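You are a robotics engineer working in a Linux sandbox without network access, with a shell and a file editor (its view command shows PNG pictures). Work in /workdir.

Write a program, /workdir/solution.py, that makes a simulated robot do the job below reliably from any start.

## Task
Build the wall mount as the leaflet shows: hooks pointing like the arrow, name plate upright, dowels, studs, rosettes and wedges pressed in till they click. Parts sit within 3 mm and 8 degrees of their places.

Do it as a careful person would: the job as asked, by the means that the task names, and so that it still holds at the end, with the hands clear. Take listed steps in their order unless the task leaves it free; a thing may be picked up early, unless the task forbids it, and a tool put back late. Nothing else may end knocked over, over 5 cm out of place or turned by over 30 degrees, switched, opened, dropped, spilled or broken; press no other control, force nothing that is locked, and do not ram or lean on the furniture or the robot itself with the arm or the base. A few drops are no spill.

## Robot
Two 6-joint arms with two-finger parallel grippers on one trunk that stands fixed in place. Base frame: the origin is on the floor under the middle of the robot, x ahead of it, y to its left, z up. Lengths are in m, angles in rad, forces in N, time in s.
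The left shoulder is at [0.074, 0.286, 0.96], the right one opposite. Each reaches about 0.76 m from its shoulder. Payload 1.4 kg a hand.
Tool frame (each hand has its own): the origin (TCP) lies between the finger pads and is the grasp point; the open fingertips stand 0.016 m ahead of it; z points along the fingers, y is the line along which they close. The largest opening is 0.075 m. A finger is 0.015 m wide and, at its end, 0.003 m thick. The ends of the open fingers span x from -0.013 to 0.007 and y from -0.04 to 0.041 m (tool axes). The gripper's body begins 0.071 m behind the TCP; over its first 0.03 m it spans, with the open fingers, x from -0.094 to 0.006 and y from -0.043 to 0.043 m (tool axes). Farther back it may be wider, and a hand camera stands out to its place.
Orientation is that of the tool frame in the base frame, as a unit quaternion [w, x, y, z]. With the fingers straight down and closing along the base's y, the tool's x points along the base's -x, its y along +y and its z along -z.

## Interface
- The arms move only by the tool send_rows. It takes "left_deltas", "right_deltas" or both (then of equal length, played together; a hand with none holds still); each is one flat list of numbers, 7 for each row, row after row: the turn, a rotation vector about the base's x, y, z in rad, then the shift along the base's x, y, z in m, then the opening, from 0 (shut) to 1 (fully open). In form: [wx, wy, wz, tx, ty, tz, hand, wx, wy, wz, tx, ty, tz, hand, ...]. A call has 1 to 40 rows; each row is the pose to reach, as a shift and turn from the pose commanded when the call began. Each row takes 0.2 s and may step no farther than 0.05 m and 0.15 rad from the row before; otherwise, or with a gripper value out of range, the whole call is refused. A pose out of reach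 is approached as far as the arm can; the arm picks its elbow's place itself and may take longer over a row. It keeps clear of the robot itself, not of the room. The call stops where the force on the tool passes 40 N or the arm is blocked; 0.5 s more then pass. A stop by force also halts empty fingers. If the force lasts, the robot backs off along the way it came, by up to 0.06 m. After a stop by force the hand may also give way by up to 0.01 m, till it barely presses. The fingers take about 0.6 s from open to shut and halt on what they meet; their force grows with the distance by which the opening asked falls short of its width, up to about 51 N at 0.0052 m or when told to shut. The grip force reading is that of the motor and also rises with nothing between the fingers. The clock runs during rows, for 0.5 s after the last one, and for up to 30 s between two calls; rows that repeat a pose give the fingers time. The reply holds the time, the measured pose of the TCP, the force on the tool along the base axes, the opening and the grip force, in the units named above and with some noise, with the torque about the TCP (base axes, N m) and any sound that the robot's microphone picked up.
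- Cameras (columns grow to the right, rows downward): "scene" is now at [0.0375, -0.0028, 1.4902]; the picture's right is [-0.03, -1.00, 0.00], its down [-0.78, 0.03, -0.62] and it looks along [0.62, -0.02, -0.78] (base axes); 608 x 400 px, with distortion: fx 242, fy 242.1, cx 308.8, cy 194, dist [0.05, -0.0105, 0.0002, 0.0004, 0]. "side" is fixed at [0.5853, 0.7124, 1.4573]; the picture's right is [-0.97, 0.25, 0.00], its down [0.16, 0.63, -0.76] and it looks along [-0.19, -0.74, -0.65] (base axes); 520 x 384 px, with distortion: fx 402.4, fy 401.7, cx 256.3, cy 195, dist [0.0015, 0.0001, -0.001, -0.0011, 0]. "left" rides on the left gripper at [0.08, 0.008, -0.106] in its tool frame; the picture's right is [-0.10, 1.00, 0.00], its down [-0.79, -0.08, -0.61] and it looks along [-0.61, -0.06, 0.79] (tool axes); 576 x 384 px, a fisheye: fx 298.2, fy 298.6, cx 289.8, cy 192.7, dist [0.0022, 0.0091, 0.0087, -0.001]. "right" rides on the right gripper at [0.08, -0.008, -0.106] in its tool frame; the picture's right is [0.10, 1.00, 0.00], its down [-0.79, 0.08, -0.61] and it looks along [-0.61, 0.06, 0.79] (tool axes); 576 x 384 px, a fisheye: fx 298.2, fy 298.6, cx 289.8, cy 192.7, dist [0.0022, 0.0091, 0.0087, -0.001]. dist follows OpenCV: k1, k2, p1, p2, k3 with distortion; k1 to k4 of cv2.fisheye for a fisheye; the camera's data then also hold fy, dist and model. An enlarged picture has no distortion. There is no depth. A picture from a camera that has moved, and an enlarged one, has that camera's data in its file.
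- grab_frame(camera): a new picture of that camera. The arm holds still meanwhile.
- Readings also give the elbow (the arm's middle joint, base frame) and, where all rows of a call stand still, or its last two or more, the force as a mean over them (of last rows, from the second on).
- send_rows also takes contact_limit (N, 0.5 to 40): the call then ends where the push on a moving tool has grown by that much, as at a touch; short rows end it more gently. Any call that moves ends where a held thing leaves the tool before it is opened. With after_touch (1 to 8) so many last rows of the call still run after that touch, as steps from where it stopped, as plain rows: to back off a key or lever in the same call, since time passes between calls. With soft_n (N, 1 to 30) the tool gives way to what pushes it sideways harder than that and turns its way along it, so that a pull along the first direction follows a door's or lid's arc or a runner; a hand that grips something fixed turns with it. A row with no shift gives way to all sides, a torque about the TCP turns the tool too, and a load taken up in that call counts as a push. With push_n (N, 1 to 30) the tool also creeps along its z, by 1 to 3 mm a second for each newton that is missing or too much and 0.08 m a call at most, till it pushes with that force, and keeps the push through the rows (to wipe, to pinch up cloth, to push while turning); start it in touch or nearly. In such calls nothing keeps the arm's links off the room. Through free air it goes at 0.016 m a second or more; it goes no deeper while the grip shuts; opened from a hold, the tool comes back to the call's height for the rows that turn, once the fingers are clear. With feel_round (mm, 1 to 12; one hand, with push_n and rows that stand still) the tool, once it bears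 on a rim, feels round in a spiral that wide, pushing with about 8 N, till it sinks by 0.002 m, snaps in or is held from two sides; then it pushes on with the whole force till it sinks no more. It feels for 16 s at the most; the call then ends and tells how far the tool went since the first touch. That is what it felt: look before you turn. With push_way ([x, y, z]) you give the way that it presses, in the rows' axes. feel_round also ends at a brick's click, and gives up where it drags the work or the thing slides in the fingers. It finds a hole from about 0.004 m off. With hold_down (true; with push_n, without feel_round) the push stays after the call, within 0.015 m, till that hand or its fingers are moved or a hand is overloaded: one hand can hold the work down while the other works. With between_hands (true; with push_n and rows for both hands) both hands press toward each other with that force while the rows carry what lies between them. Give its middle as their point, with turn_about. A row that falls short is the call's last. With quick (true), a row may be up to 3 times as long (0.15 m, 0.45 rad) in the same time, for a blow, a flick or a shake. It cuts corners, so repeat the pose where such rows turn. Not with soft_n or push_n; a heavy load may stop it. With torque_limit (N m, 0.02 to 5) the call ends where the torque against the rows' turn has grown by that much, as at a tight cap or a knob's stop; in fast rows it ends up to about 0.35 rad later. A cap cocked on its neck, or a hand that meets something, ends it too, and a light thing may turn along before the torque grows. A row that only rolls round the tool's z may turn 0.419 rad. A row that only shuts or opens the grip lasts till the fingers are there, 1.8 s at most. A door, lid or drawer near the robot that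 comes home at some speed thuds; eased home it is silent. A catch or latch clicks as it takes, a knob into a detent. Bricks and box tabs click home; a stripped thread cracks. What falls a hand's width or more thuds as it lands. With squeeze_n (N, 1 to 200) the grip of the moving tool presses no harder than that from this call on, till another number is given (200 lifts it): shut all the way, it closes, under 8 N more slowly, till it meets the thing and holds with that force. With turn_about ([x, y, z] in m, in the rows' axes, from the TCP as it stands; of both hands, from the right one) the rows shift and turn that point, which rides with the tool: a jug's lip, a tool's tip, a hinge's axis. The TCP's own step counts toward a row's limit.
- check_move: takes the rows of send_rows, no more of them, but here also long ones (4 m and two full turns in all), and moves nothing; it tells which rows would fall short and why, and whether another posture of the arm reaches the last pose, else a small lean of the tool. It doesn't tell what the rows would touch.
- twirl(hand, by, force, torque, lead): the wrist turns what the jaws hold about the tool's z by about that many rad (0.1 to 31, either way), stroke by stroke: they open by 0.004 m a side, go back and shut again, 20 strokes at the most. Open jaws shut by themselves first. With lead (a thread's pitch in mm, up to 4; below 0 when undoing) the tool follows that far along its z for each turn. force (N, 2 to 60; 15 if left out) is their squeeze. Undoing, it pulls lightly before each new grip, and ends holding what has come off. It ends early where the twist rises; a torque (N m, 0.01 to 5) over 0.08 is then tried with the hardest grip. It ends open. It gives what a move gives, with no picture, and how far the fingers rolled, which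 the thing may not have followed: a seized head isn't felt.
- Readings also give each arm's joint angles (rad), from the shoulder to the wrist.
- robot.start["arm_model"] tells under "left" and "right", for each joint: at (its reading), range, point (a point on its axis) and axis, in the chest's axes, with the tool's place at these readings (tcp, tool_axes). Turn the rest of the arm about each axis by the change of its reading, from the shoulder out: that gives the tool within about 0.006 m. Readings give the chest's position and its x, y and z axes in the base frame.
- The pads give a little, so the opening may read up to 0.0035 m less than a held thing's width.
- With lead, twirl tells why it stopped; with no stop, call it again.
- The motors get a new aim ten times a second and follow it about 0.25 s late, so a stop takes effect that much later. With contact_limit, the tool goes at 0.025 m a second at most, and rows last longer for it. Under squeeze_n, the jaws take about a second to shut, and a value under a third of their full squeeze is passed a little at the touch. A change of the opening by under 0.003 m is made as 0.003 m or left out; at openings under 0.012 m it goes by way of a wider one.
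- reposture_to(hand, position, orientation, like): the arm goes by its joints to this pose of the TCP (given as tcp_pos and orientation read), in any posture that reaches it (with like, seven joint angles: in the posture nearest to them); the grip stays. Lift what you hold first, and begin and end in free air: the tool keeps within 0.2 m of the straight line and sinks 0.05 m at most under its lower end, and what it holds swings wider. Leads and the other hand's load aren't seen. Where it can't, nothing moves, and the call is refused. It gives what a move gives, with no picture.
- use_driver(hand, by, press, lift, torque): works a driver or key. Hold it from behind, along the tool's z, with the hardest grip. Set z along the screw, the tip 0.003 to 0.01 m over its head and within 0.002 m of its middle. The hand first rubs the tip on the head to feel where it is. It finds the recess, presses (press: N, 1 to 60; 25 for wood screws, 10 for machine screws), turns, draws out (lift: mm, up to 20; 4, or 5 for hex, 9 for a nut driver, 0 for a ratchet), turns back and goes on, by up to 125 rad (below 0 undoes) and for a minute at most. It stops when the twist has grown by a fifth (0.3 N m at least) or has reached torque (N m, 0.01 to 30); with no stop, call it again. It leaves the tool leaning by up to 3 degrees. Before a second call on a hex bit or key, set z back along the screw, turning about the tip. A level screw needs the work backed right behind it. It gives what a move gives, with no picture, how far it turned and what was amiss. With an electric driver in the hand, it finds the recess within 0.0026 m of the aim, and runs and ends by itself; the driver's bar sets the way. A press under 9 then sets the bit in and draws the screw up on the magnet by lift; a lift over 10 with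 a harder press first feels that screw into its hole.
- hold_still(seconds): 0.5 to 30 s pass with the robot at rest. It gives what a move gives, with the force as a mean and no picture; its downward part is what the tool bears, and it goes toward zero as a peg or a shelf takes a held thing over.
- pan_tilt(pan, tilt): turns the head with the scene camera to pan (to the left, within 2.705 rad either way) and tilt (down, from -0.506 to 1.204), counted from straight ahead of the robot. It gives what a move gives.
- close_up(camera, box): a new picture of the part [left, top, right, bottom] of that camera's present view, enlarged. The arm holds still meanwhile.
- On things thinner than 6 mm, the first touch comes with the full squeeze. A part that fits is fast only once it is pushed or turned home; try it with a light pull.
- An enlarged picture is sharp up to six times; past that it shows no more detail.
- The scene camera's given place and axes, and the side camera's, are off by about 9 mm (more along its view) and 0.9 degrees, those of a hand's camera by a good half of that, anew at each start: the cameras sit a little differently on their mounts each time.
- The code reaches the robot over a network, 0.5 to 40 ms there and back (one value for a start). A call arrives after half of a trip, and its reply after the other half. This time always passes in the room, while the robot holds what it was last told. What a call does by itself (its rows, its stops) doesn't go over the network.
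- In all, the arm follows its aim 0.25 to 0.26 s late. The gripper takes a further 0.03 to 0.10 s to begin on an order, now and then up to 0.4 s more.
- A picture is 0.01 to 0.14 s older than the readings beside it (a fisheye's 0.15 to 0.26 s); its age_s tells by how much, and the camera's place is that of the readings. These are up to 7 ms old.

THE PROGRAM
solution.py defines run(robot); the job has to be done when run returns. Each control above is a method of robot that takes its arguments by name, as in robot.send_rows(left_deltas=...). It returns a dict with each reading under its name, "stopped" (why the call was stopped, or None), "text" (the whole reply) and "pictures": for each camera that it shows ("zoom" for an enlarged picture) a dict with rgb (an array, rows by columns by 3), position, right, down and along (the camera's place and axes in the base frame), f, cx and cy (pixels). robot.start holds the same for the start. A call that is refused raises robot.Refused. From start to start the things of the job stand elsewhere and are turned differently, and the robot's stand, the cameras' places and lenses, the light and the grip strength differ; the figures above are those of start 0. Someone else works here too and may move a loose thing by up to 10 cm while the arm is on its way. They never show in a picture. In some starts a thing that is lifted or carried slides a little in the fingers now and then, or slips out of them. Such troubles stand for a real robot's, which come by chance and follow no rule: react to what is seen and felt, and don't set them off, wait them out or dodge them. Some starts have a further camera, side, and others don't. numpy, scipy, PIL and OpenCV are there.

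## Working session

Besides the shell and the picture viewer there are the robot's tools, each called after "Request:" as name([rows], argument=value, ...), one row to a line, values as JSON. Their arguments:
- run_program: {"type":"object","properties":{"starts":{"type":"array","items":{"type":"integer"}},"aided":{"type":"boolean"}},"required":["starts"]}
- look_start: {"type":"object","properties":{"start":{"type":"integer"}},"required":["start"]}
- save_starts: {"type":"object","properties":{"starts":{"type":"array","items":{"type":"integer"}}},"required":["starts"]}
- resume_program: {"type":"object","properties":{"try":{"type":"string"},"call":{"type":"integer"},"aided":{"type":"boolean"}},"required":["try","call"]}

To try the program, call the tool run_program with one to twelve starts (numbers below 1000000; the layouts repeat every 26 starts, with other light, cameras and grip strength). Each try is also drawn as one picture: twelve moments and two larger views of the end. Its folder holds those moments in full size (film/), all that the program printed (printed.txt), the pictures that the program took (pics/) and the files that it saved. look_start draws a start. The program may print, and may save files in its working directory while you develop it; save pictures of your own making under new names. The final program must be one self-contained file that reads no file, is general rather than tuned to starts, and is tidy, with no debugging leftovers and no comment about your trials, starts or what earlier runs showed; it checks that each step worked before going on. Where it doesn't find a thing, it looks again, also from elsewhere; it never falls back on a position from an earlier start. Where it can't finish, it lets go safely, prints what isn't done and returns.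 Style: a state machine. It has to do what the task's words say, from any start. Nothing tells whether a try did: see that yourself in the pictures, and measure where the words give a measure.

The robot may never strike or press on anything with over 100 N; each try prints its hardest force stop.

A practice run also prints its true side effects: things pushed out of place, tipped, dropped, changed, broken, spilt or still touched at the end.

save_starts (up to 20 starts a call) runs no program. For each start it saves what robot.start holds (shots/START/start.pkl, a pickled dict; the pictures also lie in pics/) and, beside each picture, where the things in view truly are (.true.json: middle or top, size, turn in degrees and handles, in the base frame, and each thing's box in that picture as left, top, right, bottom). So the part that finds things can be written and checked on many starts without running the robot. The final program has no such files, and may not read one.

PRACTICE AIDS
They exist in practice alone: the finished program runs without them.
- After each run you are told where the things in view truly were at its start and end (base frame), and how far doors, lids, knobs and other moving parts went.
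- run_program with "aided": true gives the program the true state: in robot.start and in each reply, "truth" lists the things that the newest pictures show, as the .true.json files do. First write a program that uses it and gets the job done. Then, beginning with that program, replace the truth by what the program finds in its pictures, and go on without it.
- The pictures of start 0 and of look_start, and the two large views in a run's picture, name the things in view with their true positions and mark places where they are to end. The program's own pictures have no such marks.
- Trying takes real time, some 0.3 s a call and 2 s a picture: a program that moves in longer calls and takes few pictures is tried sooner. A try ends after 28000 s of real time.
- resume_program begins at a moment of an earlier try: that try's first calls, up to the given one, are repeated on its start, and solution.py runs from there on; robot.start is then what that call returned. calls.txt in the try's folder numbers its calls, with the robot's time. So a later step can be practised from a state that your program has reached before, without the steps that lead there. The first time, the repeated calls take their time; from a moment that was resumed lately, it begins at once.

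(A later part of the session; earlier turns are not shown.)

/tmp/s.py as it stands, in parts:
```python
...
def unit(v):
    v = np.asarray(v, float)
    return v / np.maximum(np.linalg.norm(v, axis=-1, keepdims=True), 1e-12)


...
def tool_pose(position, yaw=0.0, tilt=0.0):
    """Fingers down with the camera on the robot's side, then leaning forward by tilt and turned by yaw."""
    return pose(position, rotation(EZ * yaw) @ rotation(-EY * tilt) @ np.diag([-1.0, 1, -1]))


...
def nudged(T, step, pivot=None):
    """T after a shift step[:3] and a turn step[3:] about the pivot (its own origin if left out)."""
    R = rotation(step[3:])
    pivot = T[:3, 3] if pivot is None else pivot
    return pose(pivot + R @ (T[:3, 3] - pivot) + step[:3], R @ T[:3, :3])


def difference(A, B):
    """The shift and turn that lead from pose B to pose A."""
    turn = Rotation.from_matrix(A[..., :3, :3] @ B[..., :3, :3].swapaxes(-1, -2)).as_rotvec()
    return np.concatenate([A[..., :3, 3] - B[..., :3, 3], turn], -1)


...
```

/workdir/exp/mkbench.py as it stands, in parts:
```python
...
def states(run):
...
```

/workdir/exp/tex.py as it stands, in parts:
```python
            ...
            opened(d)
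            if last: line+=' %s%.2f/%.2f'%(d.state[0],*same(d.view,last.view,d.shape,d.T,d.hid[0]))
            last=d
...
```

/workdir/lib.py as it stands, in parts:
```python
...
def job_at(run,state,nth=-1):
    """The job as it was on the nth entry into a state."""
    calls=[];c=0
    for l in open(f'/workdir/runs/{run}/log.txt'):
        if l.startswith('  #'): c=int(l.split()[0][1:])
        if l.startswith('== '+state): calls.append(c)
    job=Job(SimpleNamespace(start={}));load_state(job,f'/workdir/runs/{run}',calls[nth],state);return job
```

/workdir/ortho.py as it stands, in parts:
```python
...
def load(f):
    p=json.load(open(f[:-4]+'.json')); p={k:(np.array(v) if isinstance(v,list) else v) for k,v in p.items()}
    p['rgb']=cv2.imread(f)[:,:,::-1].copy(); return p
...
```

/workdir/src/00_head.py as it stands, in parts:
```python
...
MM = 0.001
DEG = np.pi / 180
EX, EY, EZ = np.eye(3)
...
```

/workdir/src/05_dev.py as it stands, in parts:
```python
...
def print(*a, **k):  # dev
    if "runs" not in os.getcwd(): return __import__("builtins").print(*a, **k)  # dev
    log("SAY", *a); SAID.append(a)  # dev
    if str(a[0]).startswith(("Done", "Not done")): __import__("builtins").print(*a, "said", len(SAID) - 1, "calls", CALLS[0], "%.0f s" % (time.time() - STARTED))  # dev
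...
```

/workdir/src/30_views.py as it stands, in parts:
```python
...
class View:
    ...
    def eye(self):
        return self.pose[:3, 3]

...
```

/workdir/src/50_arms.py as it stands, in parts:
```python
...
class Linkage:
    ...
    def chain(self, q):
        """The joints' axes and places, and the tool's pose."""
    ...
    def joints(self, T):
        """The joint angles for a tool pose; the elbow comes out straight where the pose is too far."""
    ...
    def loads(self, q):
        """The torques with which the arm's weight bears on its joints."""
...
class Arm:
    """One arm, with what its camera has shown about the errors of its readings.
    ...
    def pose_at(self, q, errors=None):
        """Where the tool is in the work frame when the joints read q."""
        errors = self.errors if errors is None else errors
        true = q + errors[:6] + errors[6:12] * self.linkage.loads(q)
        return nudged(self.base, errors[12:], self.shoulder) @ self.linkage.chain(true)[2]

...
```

View /workdir/v/a.png

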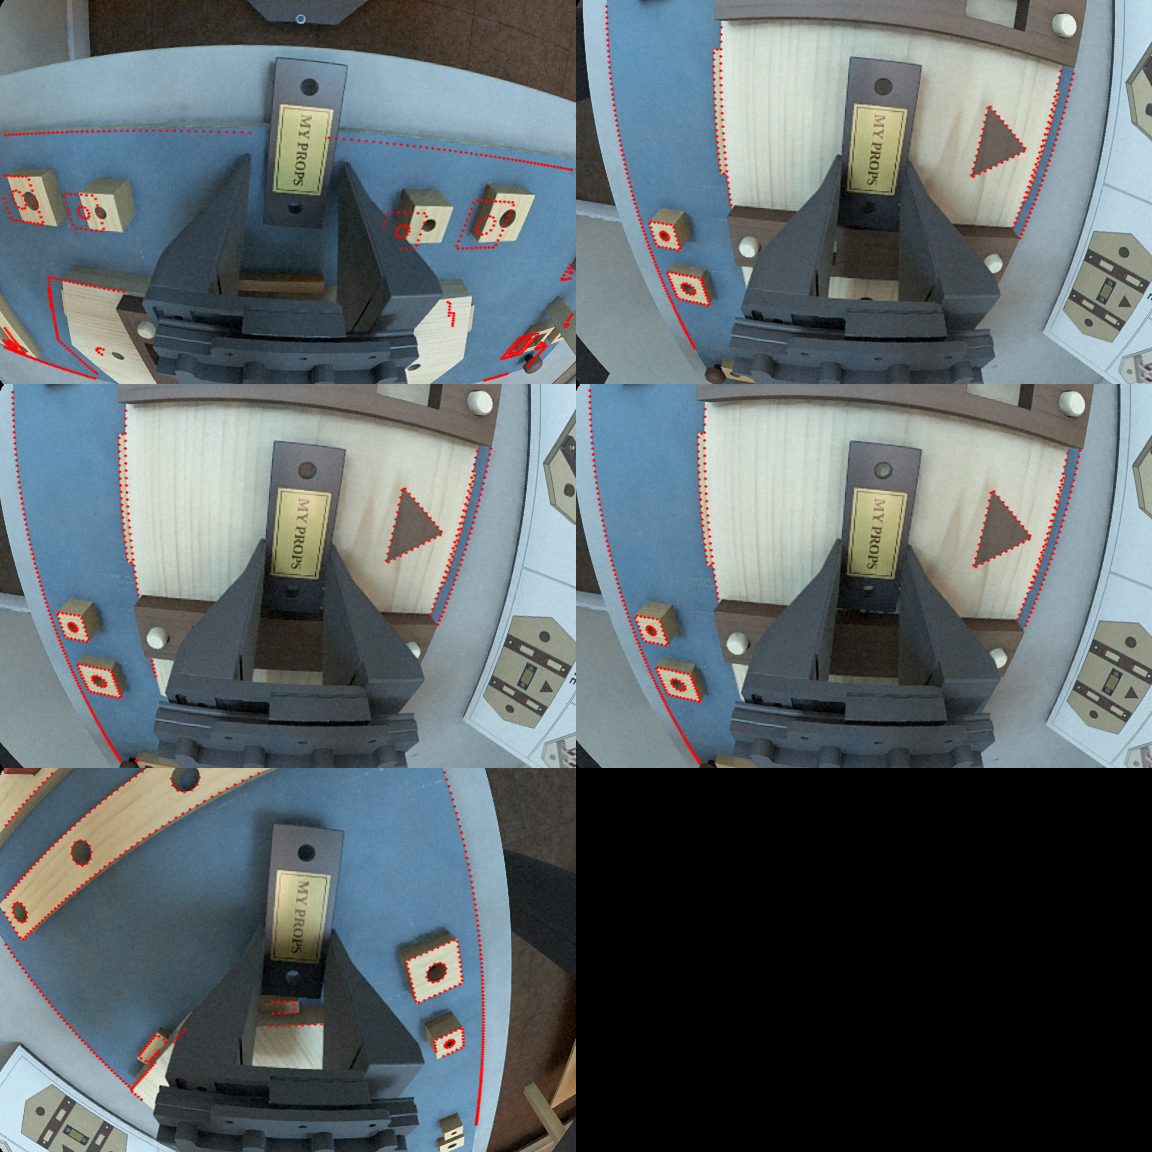

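```bash
cd /workdir; cat > exp/t25b.py <<'E'
from lib import *
rows=[]
for run in sorted(glob.glob('/workdir/runs/02[12]_start*')+glob.glob('/workdir/runs/033_start*')):
    run=run.split('/')[-1]
    try: j=job_at(run,'FINISH',-1)
    except Exception as e: print(run,e); continue
    for a in j.rig.arms:
        q,seen=map(np.array,zip(*a.sightings))
        off=difference(a.base@seen,a.pose_at(q))
        out=unit((a.pose_at(q)[:,:3,3]-a.shoulder)*(1,1,0))
        rad=(off[:,:3]*out).sum(1); pitch=(off[:,3:]*np.cross(EZ,out)).sum(1)
        for k in range(len(q)): rows.append((run,a.hand,a.errors[3]/DEG,q[k,2],rad[k]/MM,off[k,2]/MM,pitch[k]/DEG,q[k,5],a.linkage.loads(q[k])[3]))
pickle.dump(rows,open('/workdir/v/res.pkl','wb'))
R=np.array([r[2:] for r in rows])
for lo,hi in ((0,.45),(.45,.55),(.55,.65),(.65,.8),(.8,1),(1,1.4),(1.4,3)):
    m=(R[:,1]>=lo)&(R[:,1]<hi);print(lo,hi,m.sum(),R[m,2:5].mean(0),R[m,2:5].std(0))
for r in rows:
    if r[3]<.6 or abs(r[4])>4: print(r[0],r[1],np.round(r[2:],2))
E
timeout 550 ./py exp/t25b.py | head -150
```

```text
0 0.45 1 [-4.842  12.5315 -2.5376] [0. 0. 0.]
0.45 0.55 3 [-1.007  -0.3242 -0.1128] [0.3146 0.252  0.1429]
0.55 0.65 39 [-0.3995 -0.0913  0.0147] [0.697  0.3994 0.196 ]
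0.65 0.8 340 [-0.4363 -0.1079 -0.0117] [0.9083 0.3566 0.1541]
0.8 1 843 [-0.3616 -0.0735 -0.0214] [0.6156 0.361  0.1518]
1 1.4 913 [-0.0002  0.0285 -0.0058] [0.591  0.3358 0.1626]
1.4 3 1577 [0.0462 0.0477 0.0102] [0.4491 0.3183 0.1335]
021_start64 right [-0.01  0.57  0.65 -0.3   0.33  1.76  0.11]
021_start68 left [-3.25  0.58 -0.97 -0.89  0.07 -0.62  0.12]
021_start69 right [ 0.06  0.57  0.28 -0.37  0.16  1.77  0.08]
021_start70 left [ 0.44  0.54 -0.61 -0.66 -0.23  0.36 -0.03]
022_start78 left [-0.42  0.55 -0.44  0.22 -0.14 -0.05  0.69]
022_start78 left [-0.42  0.57 -0.4   0.15 -0.11 -0.06  0.69]
022_start78 left [-0.42  0.6  -0.34 -0.13  0.16 -1.85  0.16]
022_start78 left [-0.42  0.57 -0.09  0.15  0.17 -1.84  0.15]
022_start83 right [-2.83  0.54 -1.04 -0.26  0.09 -0.78  0.11]
022_start83 right [-2.83  0.58 -0.17  0.07 -0.03  0.27  0.37]
022_start83 right [-2.83  0.6  -1.11 -0.02 -0.15  0.06  0.83]
022_start83 right [-2.83  0.6  -1.05 -0.28 -0.1   0.06  0.81]
022_start83 right [-2.83  0.6  -1.26 -0.36 -0.1   0.06  0.81]
022_start83 right [-2.83  0.54 -1.38 -0.05 -0.2   0.07  0.82]
022_start83 right [-2.83  0.59 -1.06  0.14 -0.09  0.07  0.82]
033_start20 left [-0.19  0.57 -0.2   0.34 -0.23  0.17  0.43]
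033_start21 left [ 4.42  0.75 -4.01 -0.54  0.14  1.73  0.19]
033_start23 left [ 2.98  0.58 -1.84 -0.68 -0.18  0.37  0.47]
033_start24 right [-2.36  0.59 -0.36  0.41 -0.16 -1.05  0.06]
033_start25 right [-4.91  0.69 -5.3   0.93 -0.44  0.11  0.69]
033_start25 right [-4.91  0.67 -5.5   0.93 -0.46  0.11  0.69]
033_start25 right [-4.91  0.41 -4.84 12.53 -2.54  1.88 -0.08]
```

```bash
cd /workdir; cat > exp/armdata.py <<'E'
from lib import *
D=[]
for run in sorted(glob.glob('/workdir/runs/0[23][0-9]_start*')):
    run=run.split('/')[-1]
    if not os.path.exists(f'/workdir/runs/{run}/states.pkl') or run[:3] in ('025','026','027','028','029','030','031','034'): continue
    best={}
    class L(pickle.Unpickler):
        def persistent_load(self,p): return str(p)[:40]
    last=None
    with open(f'/workdir/runs/{run}/states.pkl','rb') as f:
        while True:
            try: last=L(f).load()
            except EOFError: break
            except Exception as e: print(run,e);break
    if last is None: continue
    for k in last['arms']:
        if len(k['sightings'])>30 and len(k['errors'])==18:
            D.append(dict(run=run,hand=k['hand'],base=k['base'],errors=k['errors'],sightings=k['sightings']))
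            q=np.array([s[0] for s in k['sightings']])
            print(run,k['hand'],len(q),(k['errors'][:6]/DEG).round(1),(k['errors'][12:15]/MM).round(0),'min q2',np.sort(q[:,2])[:3].round(2))
pickle.dump(D,open('/workdir/v/armdata.pkl','wb'))
E
timeout 550 ./py exp/armdata.py
```

```text
021_start63 left 44 [-1.2  0.3  0.  -2.4  1.5 -1.5] [-20.  14.  -2.] min q2 [0.64 0.65 0.68]
021_start63 right 93 [ 1.8  0.1  0.2 -0.4  0.6 -0.4] [ 8. 17. -2.] min q2 [0.63 0.64 0.65]
021_start64 left 40 [ 0.2 -0.6  0.3  1.6  0.6 -0.4] [-4. -3.  2.] min q2 [0.66 0.72 0.78]
021_start64 right 151 [-0.5 -0.1 -0.  -0.  -1.7 -0.5] [-12.  -3.   4.] min q2 [0.57 0.61 0.63]
021_start65 left 71 [-0.9  0.4 -0.1  0.4 -1.3 -2.2] [ 5. 16. -2.] min q2 [0.6  0.62 0.68]
021_start65 right 118 [ 0.7 -0.7  0.3  3.5  1.   0.9] [23. 16. -7.] min q2 [0.73 0.74 0.74]
021_start67 left 64 [-0.1 -0.   0.2 -0.1  0.1 -0.3] [15.  2.  1.] min q2 [0.68 0.68 0.73]
021_start67 right 115 [-0.1 -0.1 -0.2  3.5 -0.5  0.7] [28.  2. -3.] min q2 [0.79 0.79 0.82]
021_start68 left 114 [-0.4 -0.   0.5 -3.3 -0.7  2.8] [-14.  -4.  -1.] min q2 [0.58 0.65 0.72]
021_start68 right 113 [-0.2  0.2 -0.6 -3.3 -0.9 -0.6] [-19.  -6.  -1.] min q2 [0.67 0.67 0.7 ]
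021_start69 left 75 [0.3 0.3 0.3 4.  0.2 1.5] [  1.   7. -18.] min q2 [0.84 0.85 0.86]
021_start69 right 80 [ 0.1 -0.  -0.   0.1  0.4 -1.4] [-17.   5. -16.] min q2 [0.57 0.71 0.72]
021_start70 left 95 [ 0.8 -0.2  0.2  0.4  1.  -0.4] [-0. -9.  1.] min q2 [0.54 0.65 0.76]
021_start70 right 85 [-0.8 -0.1  0.2  2.9 -0.3  0.2] [ 1. -8. -2.] min q2 [0.75 0.84 0.86]
022_start78 left 61 [ 0.6  0.2  0.2 -0.4 -0.6  0. ] [ 2. 15. -6.] min q2 [0.55 0.57 0.57]
022_start78 right 104 [-1.   0.4  0.1  1.2 -0.3 -3. ] [ 2. 17. -6.] min q2 [0.7  0.73 0.77]
022_start79 left 63 [-0.8 -0.1  0.2  2.9 -0.6  1.8] [ 1. -2. 13.] min q2 [0.8  0.83 0.85]
022_start79 right 98 [ 0.5  0.1  0.   0.9 -0.9 -0.7] [-1. -4. 14.] min q2 [0.71 0.72 0.73]
022_start82 left 76 [-0.8  0.4  0.1  3.1 -1.4 -0.7] [11. -3. -0.] min q2 [0.64 0.77 0.8 ]
022_start82 right 99 [ 0.5  0.4 -0.3  2.1 -0.7  0.1] [10. -6. -1.] min q2 [0.67 0.69 0.74]
022_start83 left 140 [ 0.5  0.3 -0.  -1.3 -0.8 -2.1] [-1.  6.  1.] min q2 [0.63 0.66 0.66]
022_start83 right 69 [-1.4  0.1  0.  -2.8 -2.9 -2.2] [-15.   4.   1.] min q2 [0.54 0.54 0.58]
022_start87 left 109 [-0.   0.2  0.1  0.9  0.4 -1. ] [ 4. -5. -5.] min q2 [0.65 0.66 0.69]
022_start87 right 65 [-0.3  0.3 -0.8  5.6 -2.   0.1] [ 22.  -8. -11.] min q2 [0.75 0.86 0.88]
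022_start88 left 79 [ 0.1 -0.2 -0.5  3.7  0.2 -0.6] [13. 10. -1.] min q2 [0.82 0.83 0.83]
022_start88 right 108 [ 0.4  0.1  0.1  3.9  1.2 -2.1] [17. 14. -2.] min q2 [0.85 0.85 0.85]
022_start92 left 80 [ 1.5  0.3  0.2  0.6  4.  -4.9] [-1. -8.  4.] min q2 [0.91 0.91 0.92]
022_start92 right 93 [-0.1  0.   0.3  1.2  0.8 -4.5] [-5.  2.  2.] min q2 [0.75 0.78 0.79]
023_start123 left 34 [ 0.1 -0.4 -0.4  1.7  1.5  4.5] [ 1. -3.  1.] min q2 [0.8  0.81 0.85]
023_start123 right 85 [ 0.7 -0.1  0.3  2.   1.2  2.4] [ 9. -4.  3.] min q2 [0.76 0.81 0.82]
023_start80 left 175 [ 0.2  0.2  0.4  2.2 -0.9  2.6] [1. 0. 1.] min q2 [0.75 0.77 0.77]
023_start80 right 101 [-0.5 -0.2 -0.   3.4 -1.5  1.8] [ 2. -8. -0.] min q2 [0.68 0.71 0.73]
023_start81 left 86 [-0.5 -0.1 -0.1 -1.1 -1.2  1.7] [-10.   8. -21.] min q2 [0.67 0.74 0.76]
023_start81 right 229 [-0.3 -0.  -0.2 -1.2 -1.9 -0.1] [-10.   3. -21.] min q2 [0.71 0.71 0.72]
023_start84 left 114 [ 0.8  0.7 -0.   1.5  3.3 -2. ] [ 4. -5. -3.] min q2 [0.9  0.95 0.98]
023_start84 right 143 [ 0.3 -0.1  0.7 -1.2  0.9 -0.8] [-5.  2.  0.] min q2 [0.66 0.69 0.71]
023_start85 left 82 [-0.   0.5 -0.3  2.3 -1.7 -2.2] [ 18.  11. -24.] min q2 [0.81 0.82 0.85]
023_start85 right 108 [-0.7 -0.1 -0.  -0.3 -2.3  1.9] [  5.   5. -22.] min q2 [0.66 0.69 0.73]
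023_start86 left 146 [-0.4  0.2  0.5  0.2 -1.   3.8] [  2.   5. -25.] min q2 [0.6 0.6 0.6]
023_start86 right 89 [-0.   0.4 -0.1  0.9 -1.5  0.3] [  6.  -1. -25.] min q2 [0.53 0.65 0.65]
023_start89 left 102 [ 0.4 -0.2  0.1 -2.4  1.5 -1.4] [12.  0.  1.] min q2 [0.58 0.66 0.68]
023_start89 right 151 [ 0.2 -0.4  0.4 -0.4  0.6 -0.3] [22.  4. -0.] min q2 [0.52 0.57 0.58]
024_start86 left 126 [-0.4  0.3  0.5  0.2 -0.9  3.8] [  2.   5. -25.] min q2 [0.6 0.6 0.6]
024_start86 right 87 [-0.   0.4 -0.1  0.9 -1.5  0.3] [  6.  -1. -25.] min q2 [0.53 0.65 0.65]
032_start105 left 108 [-0.5 -0.   0.1  2.8 -0.6  1.6] [  3. -11.  13.] min q2 [0.72 0.73 0.73]
032_start105 right 122 [ 0.   0.4  0.1  0.7 -1.  -0.8] [ -3. -13.  14.] min q2 [0.72 0.72 0.73]
032_start109 left 89 [-0.5  0.3  0.  -1.3 -0.9 -2.1] [-3. -2. 20.] min q2 [0.49 0.53 0.54]
032_start109 right 40 [-0.4  0.1 -0.  -2.9 -2.9 -2.2] [-7. -3. 21.] min q2 [0.57 0.58 0.67]
032_start110 left 140 [ 1.9  0.5 -0.   1.5  3.4 -1.7] [12. -6. -9.] min q2 [0.76 0.77 0.87]
032_start110 right 108 [-0.8 -0.1  0.7 -1.4  1.1 -0.6] [-10.   2.  -5.] min q2 [0.61 0.62 0.67]
032_start112 left 184 [-0.   0.6  0.4  0.2 -1.   3.7] [-2.  3.  8.] min q2 [0.56 0.57 0.58]
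032_start112 right 51 [-0.5  0.4  0.1  0.7 -1.5  0.2] [-2. -3.  7.] min q2 [0.61 0.63 0.66]
032_start113 left 71 [-0.2  0.4  0.   0.8  0.4 -1. ] [  8. -19. -12.] min q2 [0.61 0.62 0.63]
032_start113 right 51 [-0.2  0.8 -1.2  5.3 -2.   0.1] [ 27. -23. -17.] min q2 [0.75 0.82 0.82]
032_start116 left 61 [ 0.4 -0.1  0.1  1.5  0.7 -0.4] [-5.  0. -3.] min q2 [0.64 0.64 0.71]
032_start116 right 238 [-0.6 -0.2  0.2 -0.2 -1.6 -0.6] [-13.  -1.  -3.] min q2 [0.32 0.52 0.54]
032_start118 left 104 [ 1.2 -0.1  0.1  0.9  4.  -4.9] [ -2. -15.  14.] min q2 [0.63 0.64 0.71]
032_start118 right 88 [ 0.3 -0.   0.4  1.2  0.8 -4.5] [-0. -5. 13.] min q2 [0.7  0.7  0.71]
033_start20 left 110 [ 1.   0.2  0.3 -0.2  2.1  0.7] [-5.  3. 19.] min q2 [0.57 0.63 0.65]
033_start20 right 130 [-0.1  0.4 -0.  -1.3  1.  -1.1] [-15.   6.  21.] min q2 [0.61 0.69 0.69]
033_start21 left 156 [ 0.7  0.  -0.3  4.4 -0.3  2.4] [20.  4.  3.] min q2 [0.74 0.75 0.75]
033_start21 right 49 [-0.9  0.1 -0.4  0.3 -1.4  2.3] [-5. -1.  7.] min q2 [0.62 0.63 0.64]
033_start22 left 100 [-0.2  0.3 -0.3 -1.6  0.3  0.7] [-31.   4.  -1.] min q2 [0.65 0.66 0.69]
033_start22 right 146 [ 0.4  0.4 -0.7  3.2  0.1  0. ] [-9.  4. -4.] min q2 [0.82 0.83 0.83]
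033_start23 left 32 [ 0.6 -0.8  0.2  3.   0.4 -2.6] [ 20.   0. -25.] min q2 [0.58 0.98 0.99]
033_start23 right 133 [-0.1  0.2  0.3 -1.2  1.8  1.8] [ -2.   4. -20.] min q2 [0.64 0.71 0.71]
033_start24 left 59 [ 0.6  0.3 -0.3  1.8 -2.3  1.9] [15. -1. -7.] min q2 [0.68 0.72 0.72]
033_start24 right 107 [-0.8  0.4 -0.1 -2.4  0.8 -0.4] [-13.  -4.  -4.] min q2 [0.59 0.67 0.7 ]
033_start25 left 69 [-0.2 -0.  -0.1  3.8 -1.4 -0.2] [18. 11. 28.] min q2 [0.84 0.85 0.86]
033_start25 right 123 [-0.4 -0.3 -0.4 -4.9 -0.1  0. ] [-25.  10.  30.] min q2 [0.41 0.64 0.65]
```

```bash
cd /workdir; cat > exp/armC.py <<'E'
from lib import *
D=pickle.load(open('/workdir/v/armdata.pkl','rb'))
def jac(L,q):
    axes,points,tool=L.chain(q)
    return np.concatenate([np.cross(axes,tool[...,None,:3,3]-points),axes],-1).swapaxes(-1,-2)
def model(a,q,x,lam,w,free):
    e=Arm.USUAL+x[:18]*Arm.SPREAD
    d=e[:6]+e[6:12]*a.linkage.loads(q)
    if lam is not None:
        ref=a.linkage.joints(tool_pose((.35,.25*a.side,.9),0,0))
        c=-(jac(a.linkage,ref)@(e[:6]*(0,0,0,1,1,1)))[:3]+x[18:21]*free
        J=jac(a.linkage,q)*np.array([1,1,1,w,w,w])[:,None]
        d=d+(J.swapaxes(-1,-2)@np.linalg.solve(J@J.swapaxes(-1,-2)+lam**2*np.eye(6),np.broadcast_to(np.r_[c,0,0,0],q.shape)[...,None]))[...,0]
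    return nudged(a.base,e[12:],a.shoulder)@a.linkage.chain(q+d)[2]
noise=np.repeat([0.7*MM,0.15*DEG],3)
for d in D:
    if abs(d['errors'][3])<3.2*DEG: continue
    a=Arm(d['hand']);a.base=d['base'];q,seen=map(np.array,zip(*d['sightings']));seen=a.base@seen
    m=q[:,2]>.45;q,seen=q[m],seen[m]
    out=[]
    for lam,w in ((None,1),(1e-4,1),(.005,1),(.01,1),(.02,1),(.01,.2)):
        def mis(x):
            off=difference(seen,model(a,q,x,lam,w,.01))/noise
            return np.r_[(off/(1+(off/3)**2)**.25).ravel(),x]
        r=least_squares(mis,np.r_[(d['errors']-Arm.USUAL)/Arm.SPREAD*np.r_[np.ones(12),np.zeros(6)],0,0,0],max_nfev=15)
        off=difference(seen,model(a,q,r.x,lam,w,.01));s=q[:,2]<.9
        out.append('%.2f/%.2f'%(2*r.cost/len(q),np.sqrt((off[s,:3]**2).sum(1).mean())/MM))
        if lam==.005: keep=(r.x[18:]*10).round(1),(r.x[12:15]*12).round(1)
    print(d['run'],d['hand'],round(d['errors'][3]/DEG,1),*out,*keep)
E
timeout 550 ./py exp/armC.py
```

```text
021_start65 right 3.5 6.27/2.04 5.01/1.42 5.01/1.42 5.01/1.42 5.00/1.44 4.85/1.41 [ 5.2 -2.7  4.4] [ 6.3 14.5 -7. ]
021_start67 right 3.5 5.76/1.61 5.44/1.19 5.44/1.19 5.43/1.19 5.41/1.19 5.52/1.27 [  3.5  -9.7 -13.2] [10.6 11.6 15.4]
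021_start68 left -3.3 5.05/1.10 4.87/0.99 4.86/0.99 4.86/0.99 4.90/1.02 4.93/0.99 [ 4.6 -3.9 -3.7] [-4.8 -6.1  1.6]
021_start68 right -3.3 3.91/1.22 3.80/1.18 3.79/1.18 3.78/1.17 3.74/1.10 3.85/1.11 [-0.7  2.7  2.5] [-4.6 -4.  -5.4]
021_start69 left 4.0 5.01/2.31 3.91/1.28 3.90/1.28 3.89/1.27 3.85/1.25 3.84/1.25 [ 3.5  7.2 -8.6] [-18.2   1.5  -5.2]
022_start87 right 5.6 6.95/1.85 4.70/1.42 4.70/1.42 4.70/1.41 4.70/1.40 4.78/1.43 [ 0.6 -1.7 -4.4] [ 0.6 -3.3 -0.9]
022_start88 left 3.7 5.24/2.09 4.84/1.68 4.84/1.68 4.85/1.69 4.88/1.70 4.84/1.70 [-0.6  1.9  3. ] [ 0.1 11.  -0.8]
022_start88 right 3.9 4.83/1.47 3.87/1.08 3.87/1.08 3.87/1.08 3.85/1.06 3.82/1.05 [ 5.2 -5.8  2.5] [-2.1 13.2 -0.3]
023_start80 right 3.4 6.13/1.85 5.48/1.50 5.48/1.50 5.48/1.50 5.48/1.50 5.48/1.53 [ 1.2 -0.5 -0.5] [-12.7  -3.1   3.3]
032_start113 right 5.3 6.86/1.81 5.13/1.37 5.13/1.37 5.12/1.37 5.09/1.37 5.02/1.39 [ 0.  -5.9 -4.1] [  7.4 -13.9  -8.6]
033_start21 left 4.4 5.33/3.03 4.39/1.23 4.39/1.23 4.40/1.23 4.43/1.25 4.62/1.34 [-0.1  3.8 -1.1] [2.5 0.9 8.1]
033_start22 right 3.2 7.08/2.13 6.85/1.76 6.85/1.76 6.85/1.76 6.85/1.77 6.84/1.77 [-0.1  0.2 -2.8] [-21.2   1.2   1.6]
033_start25 left 3.8 5.44/1.34 4.74/1.08 4.74/1.08 4.74/1.08 4.72/1.09 4.76/1.10 [ 0.6 -0.5  6.5] [ 2.7  9.2 24.9]
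033_start25 right -4.9 10.74/3.05 7.97/1.30 7.97/1.30 7.97/1.30 8.11/1.35 7.95/1.30 [3.  3.2 4.5] [-3.6 10.9 24.9]
```

```bash
cd /workdir; cat > exp/armC2.py <<'E'
from lib import *
D=pickle.load(open('/workdir/v/armdata.pkl','rb'))
def jac(L,q):
    axes,points,tool=L.chain(q)
    return np.concatenate([np.cross(axes,tool[...,None,:3,3]-points),axes],-1).swapaxes(-1,-2)
def model(a,q,x,kind):
    e=Arm.USUAL+x[:18]*Arm.SPREAD
    d=e[:6]+e[6:12]*a.linkage.loads(q)
    if kind[0]=='C':
        ref=a.linkage.joints(tool_pose((.35,.25*a.side,.9),0,0))
        c=-(jac(a.linkage,ref)@(e[:6]*(0,0,0,1,1,1)))[:3]+x[18:21]*kind[1]
        J=jac(a.linkage,q)
        c=np.broadcast_to(c,q.shape[:-1]+(3,))
        if len(kind)>2: c=c*(1-x[21]*.5)-x[21]*.5*(J@(e[:6]*(0,0,0,1,1,1)))[...,:3]
        d=d+np.linalg.solve(J,np.concatenate([c,0*c],-1)[...,None])[...,0]
    elif kind[0]=='B':
        b=q[...,2]-.24;k=kind[1]*e[3]+x[18]*kind[2]
        d=d+(np.hypot(b,k/b)-b)[...,None]*np.array([0,-.49,1,-.51,0,0])
    return nudged(a.base,e[12:],a.shoulder)@a.linkage.chain(q+d)[2]
noise=np.repeat([0.7*MM,0.15*DEG],3)
kinds=[('A',),('C',.005),('C',.005,1),('B',1.2,0),('B',1.55,0),('B',1.9,0),('B',1.55,.04)]
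print(kinds);tot=[]
for d in D:
    if abs(d['errors'][3])<3.2*DEG: continue
    a=Arm(d['hand']);a.base=d['base'];q,seen=map(np.array,zip(*d['sightings']));seen=a.base@seen
    m=q[:,2]>.45;q,seen=q[m],seen[m]
    out=[];row=[]
    for kind in kinds:
        def mis(x):
            off=difference(seen,model(a,q,x,kind))/noise
            return np.r_[(off/(1+(off/3)**2)**.25).ravel(),x]
        r=least_squares(mis,np.r_[(d['errors']-Arm.USUAL)/Arm.SPREAD*np.r_[np.ones(12),np.ones(6)*(kind[0]!='C')],0,0,0,0],max_nfev=15)
        off=difference(seen,model(a,q,r.x,kind));s=q[:,2]<.9
        row.append((2*r.cost/len(q),np.sqrt((off[s,:3]**2).sum(1).mean())/MM))
        out.append('%.2f/%.2f'%row[-1]+('(%.2f)'%(r.x[21]*.5) if kind==('C',.005,1) else ''))
    tot.append(row)
    print(d['run'],d['hand'],round(d['errors'][3]/DEG,1),*out)
print(np.mean(tot,0).T)
E
timeout 550 ./py exp/armC2.py; grep -h "^look" runs/02[12]_start*/log.txt runs/033*/log.txt | awk '$3=="False" && $4>80 {b=int($5*20)/20; h[b]++} END{for(k in h) print k,h[k]}' | sort -n
```

```text
[('A',), ('C', 0.005), ('C', 0.005, 1), ('B', 1.2, 0), ('B', 1.55, 0), ('B', 1.9, 0), ('B', 1.55, 0.04)]
021_start65 right 3.5 6.27/2.04 5.02/1.42 4.95/1.41(-0.08) 5.68/1.67 5.41/1.52 5.21/1.43 5.13/1.41
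021_start67 right 3.5 5.76/1.61 5.49/1.20 5.49/1.20(0.00) 5.66/1.37 5.68/1.31 5.78/1.32 5.66/1.35
021_start68 left -3.3 5.05/1.10 4.87/0.99 4.83/0.97(0.05) 4.89/1.01 5.03/1.27 5.37/1.73 4.89/0.99
021_start68 right -3.3 3.91/1.22 3.80/1.19 3.80/1.19(0.01) 3.86/1.27 3.94/1.67 4.13/2.29 3.85/1.20
021_start69 left 4.0 5.01/2.31 3.95/1.24 3.95/1.25(-0.01) 4.47/1.67 4.26/1.38 4.17/1.18 4.18/1.17
022_start87 right 5.6 6.95/1.85 4.71/1.43 4.65/1.41(-0.03) 5.85/1.64 5.61/1.86 5.66/2.25 5.59/1.97
022_start88 left 3.7 5.24/2.09 4.84/1.67 4.84/1.67(-0.01) 4.95/1.82 4.88/1.71 4.92/1.65 4.88/1.70
022_start88 right 3.9 4.83/1.47 3.89/1.08 3.82/1.01(-0.05) 4.28/1.22 4.08/1.14 4.01/1.13 4.01/1.13
023_start80 right 3.4 6.13/1.85 5.48/1.50 5.47/1.50(-0.01) 5.77/1.60 5.70/1.54 5.74/1.55 5.70/1.53
032_start113 right 5.3 6.86/1.81 5.15/1.36 5.11/1.36(-0.03) 5.88/1.44 5.80/1.40 6.09/1.48 5.79/1.40
033_start21 left 4.4 5.33/3.03 4.40/1.24 4.39/1.23(0.01) 4.78/2.01 4.64/1.60 4.68/1.45 4.63/1.52
033_start22 right 3.2 7.08/2.13 6.85/1.76 6.81/1.75(-0.05) 6.91/1.91 6.85/1.82 6.83/1.76 6.83/1.76
033_start25 left 3.8 5.44/1.34 4.75/1.06 4.68/1.07(-0.06) 5.06/1.15 4.96/1.09 4.98/1.07 4.95/1.08
033_start25 right -4.9 10.74/3.05 7.98/1.30 7.97/1.30(-0.01) 8.41/1.66 8.47/1.68 9.64/2.14 8.27/1.57
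[[6.0425 5.0849 5.0542 5.4598 5.3795 5.515  5.3112]
 [1.922  1.3172 1.3086 1.5315 1.4997 1.602  1.4131]]
0.3 3
0.35 1
0.4 7
0.45 15
0.5 47
0.55 37
0.6 51
0.65 159
0.7 379
0.75 907
0.8 1616
0.85 1341
0.9 139
```

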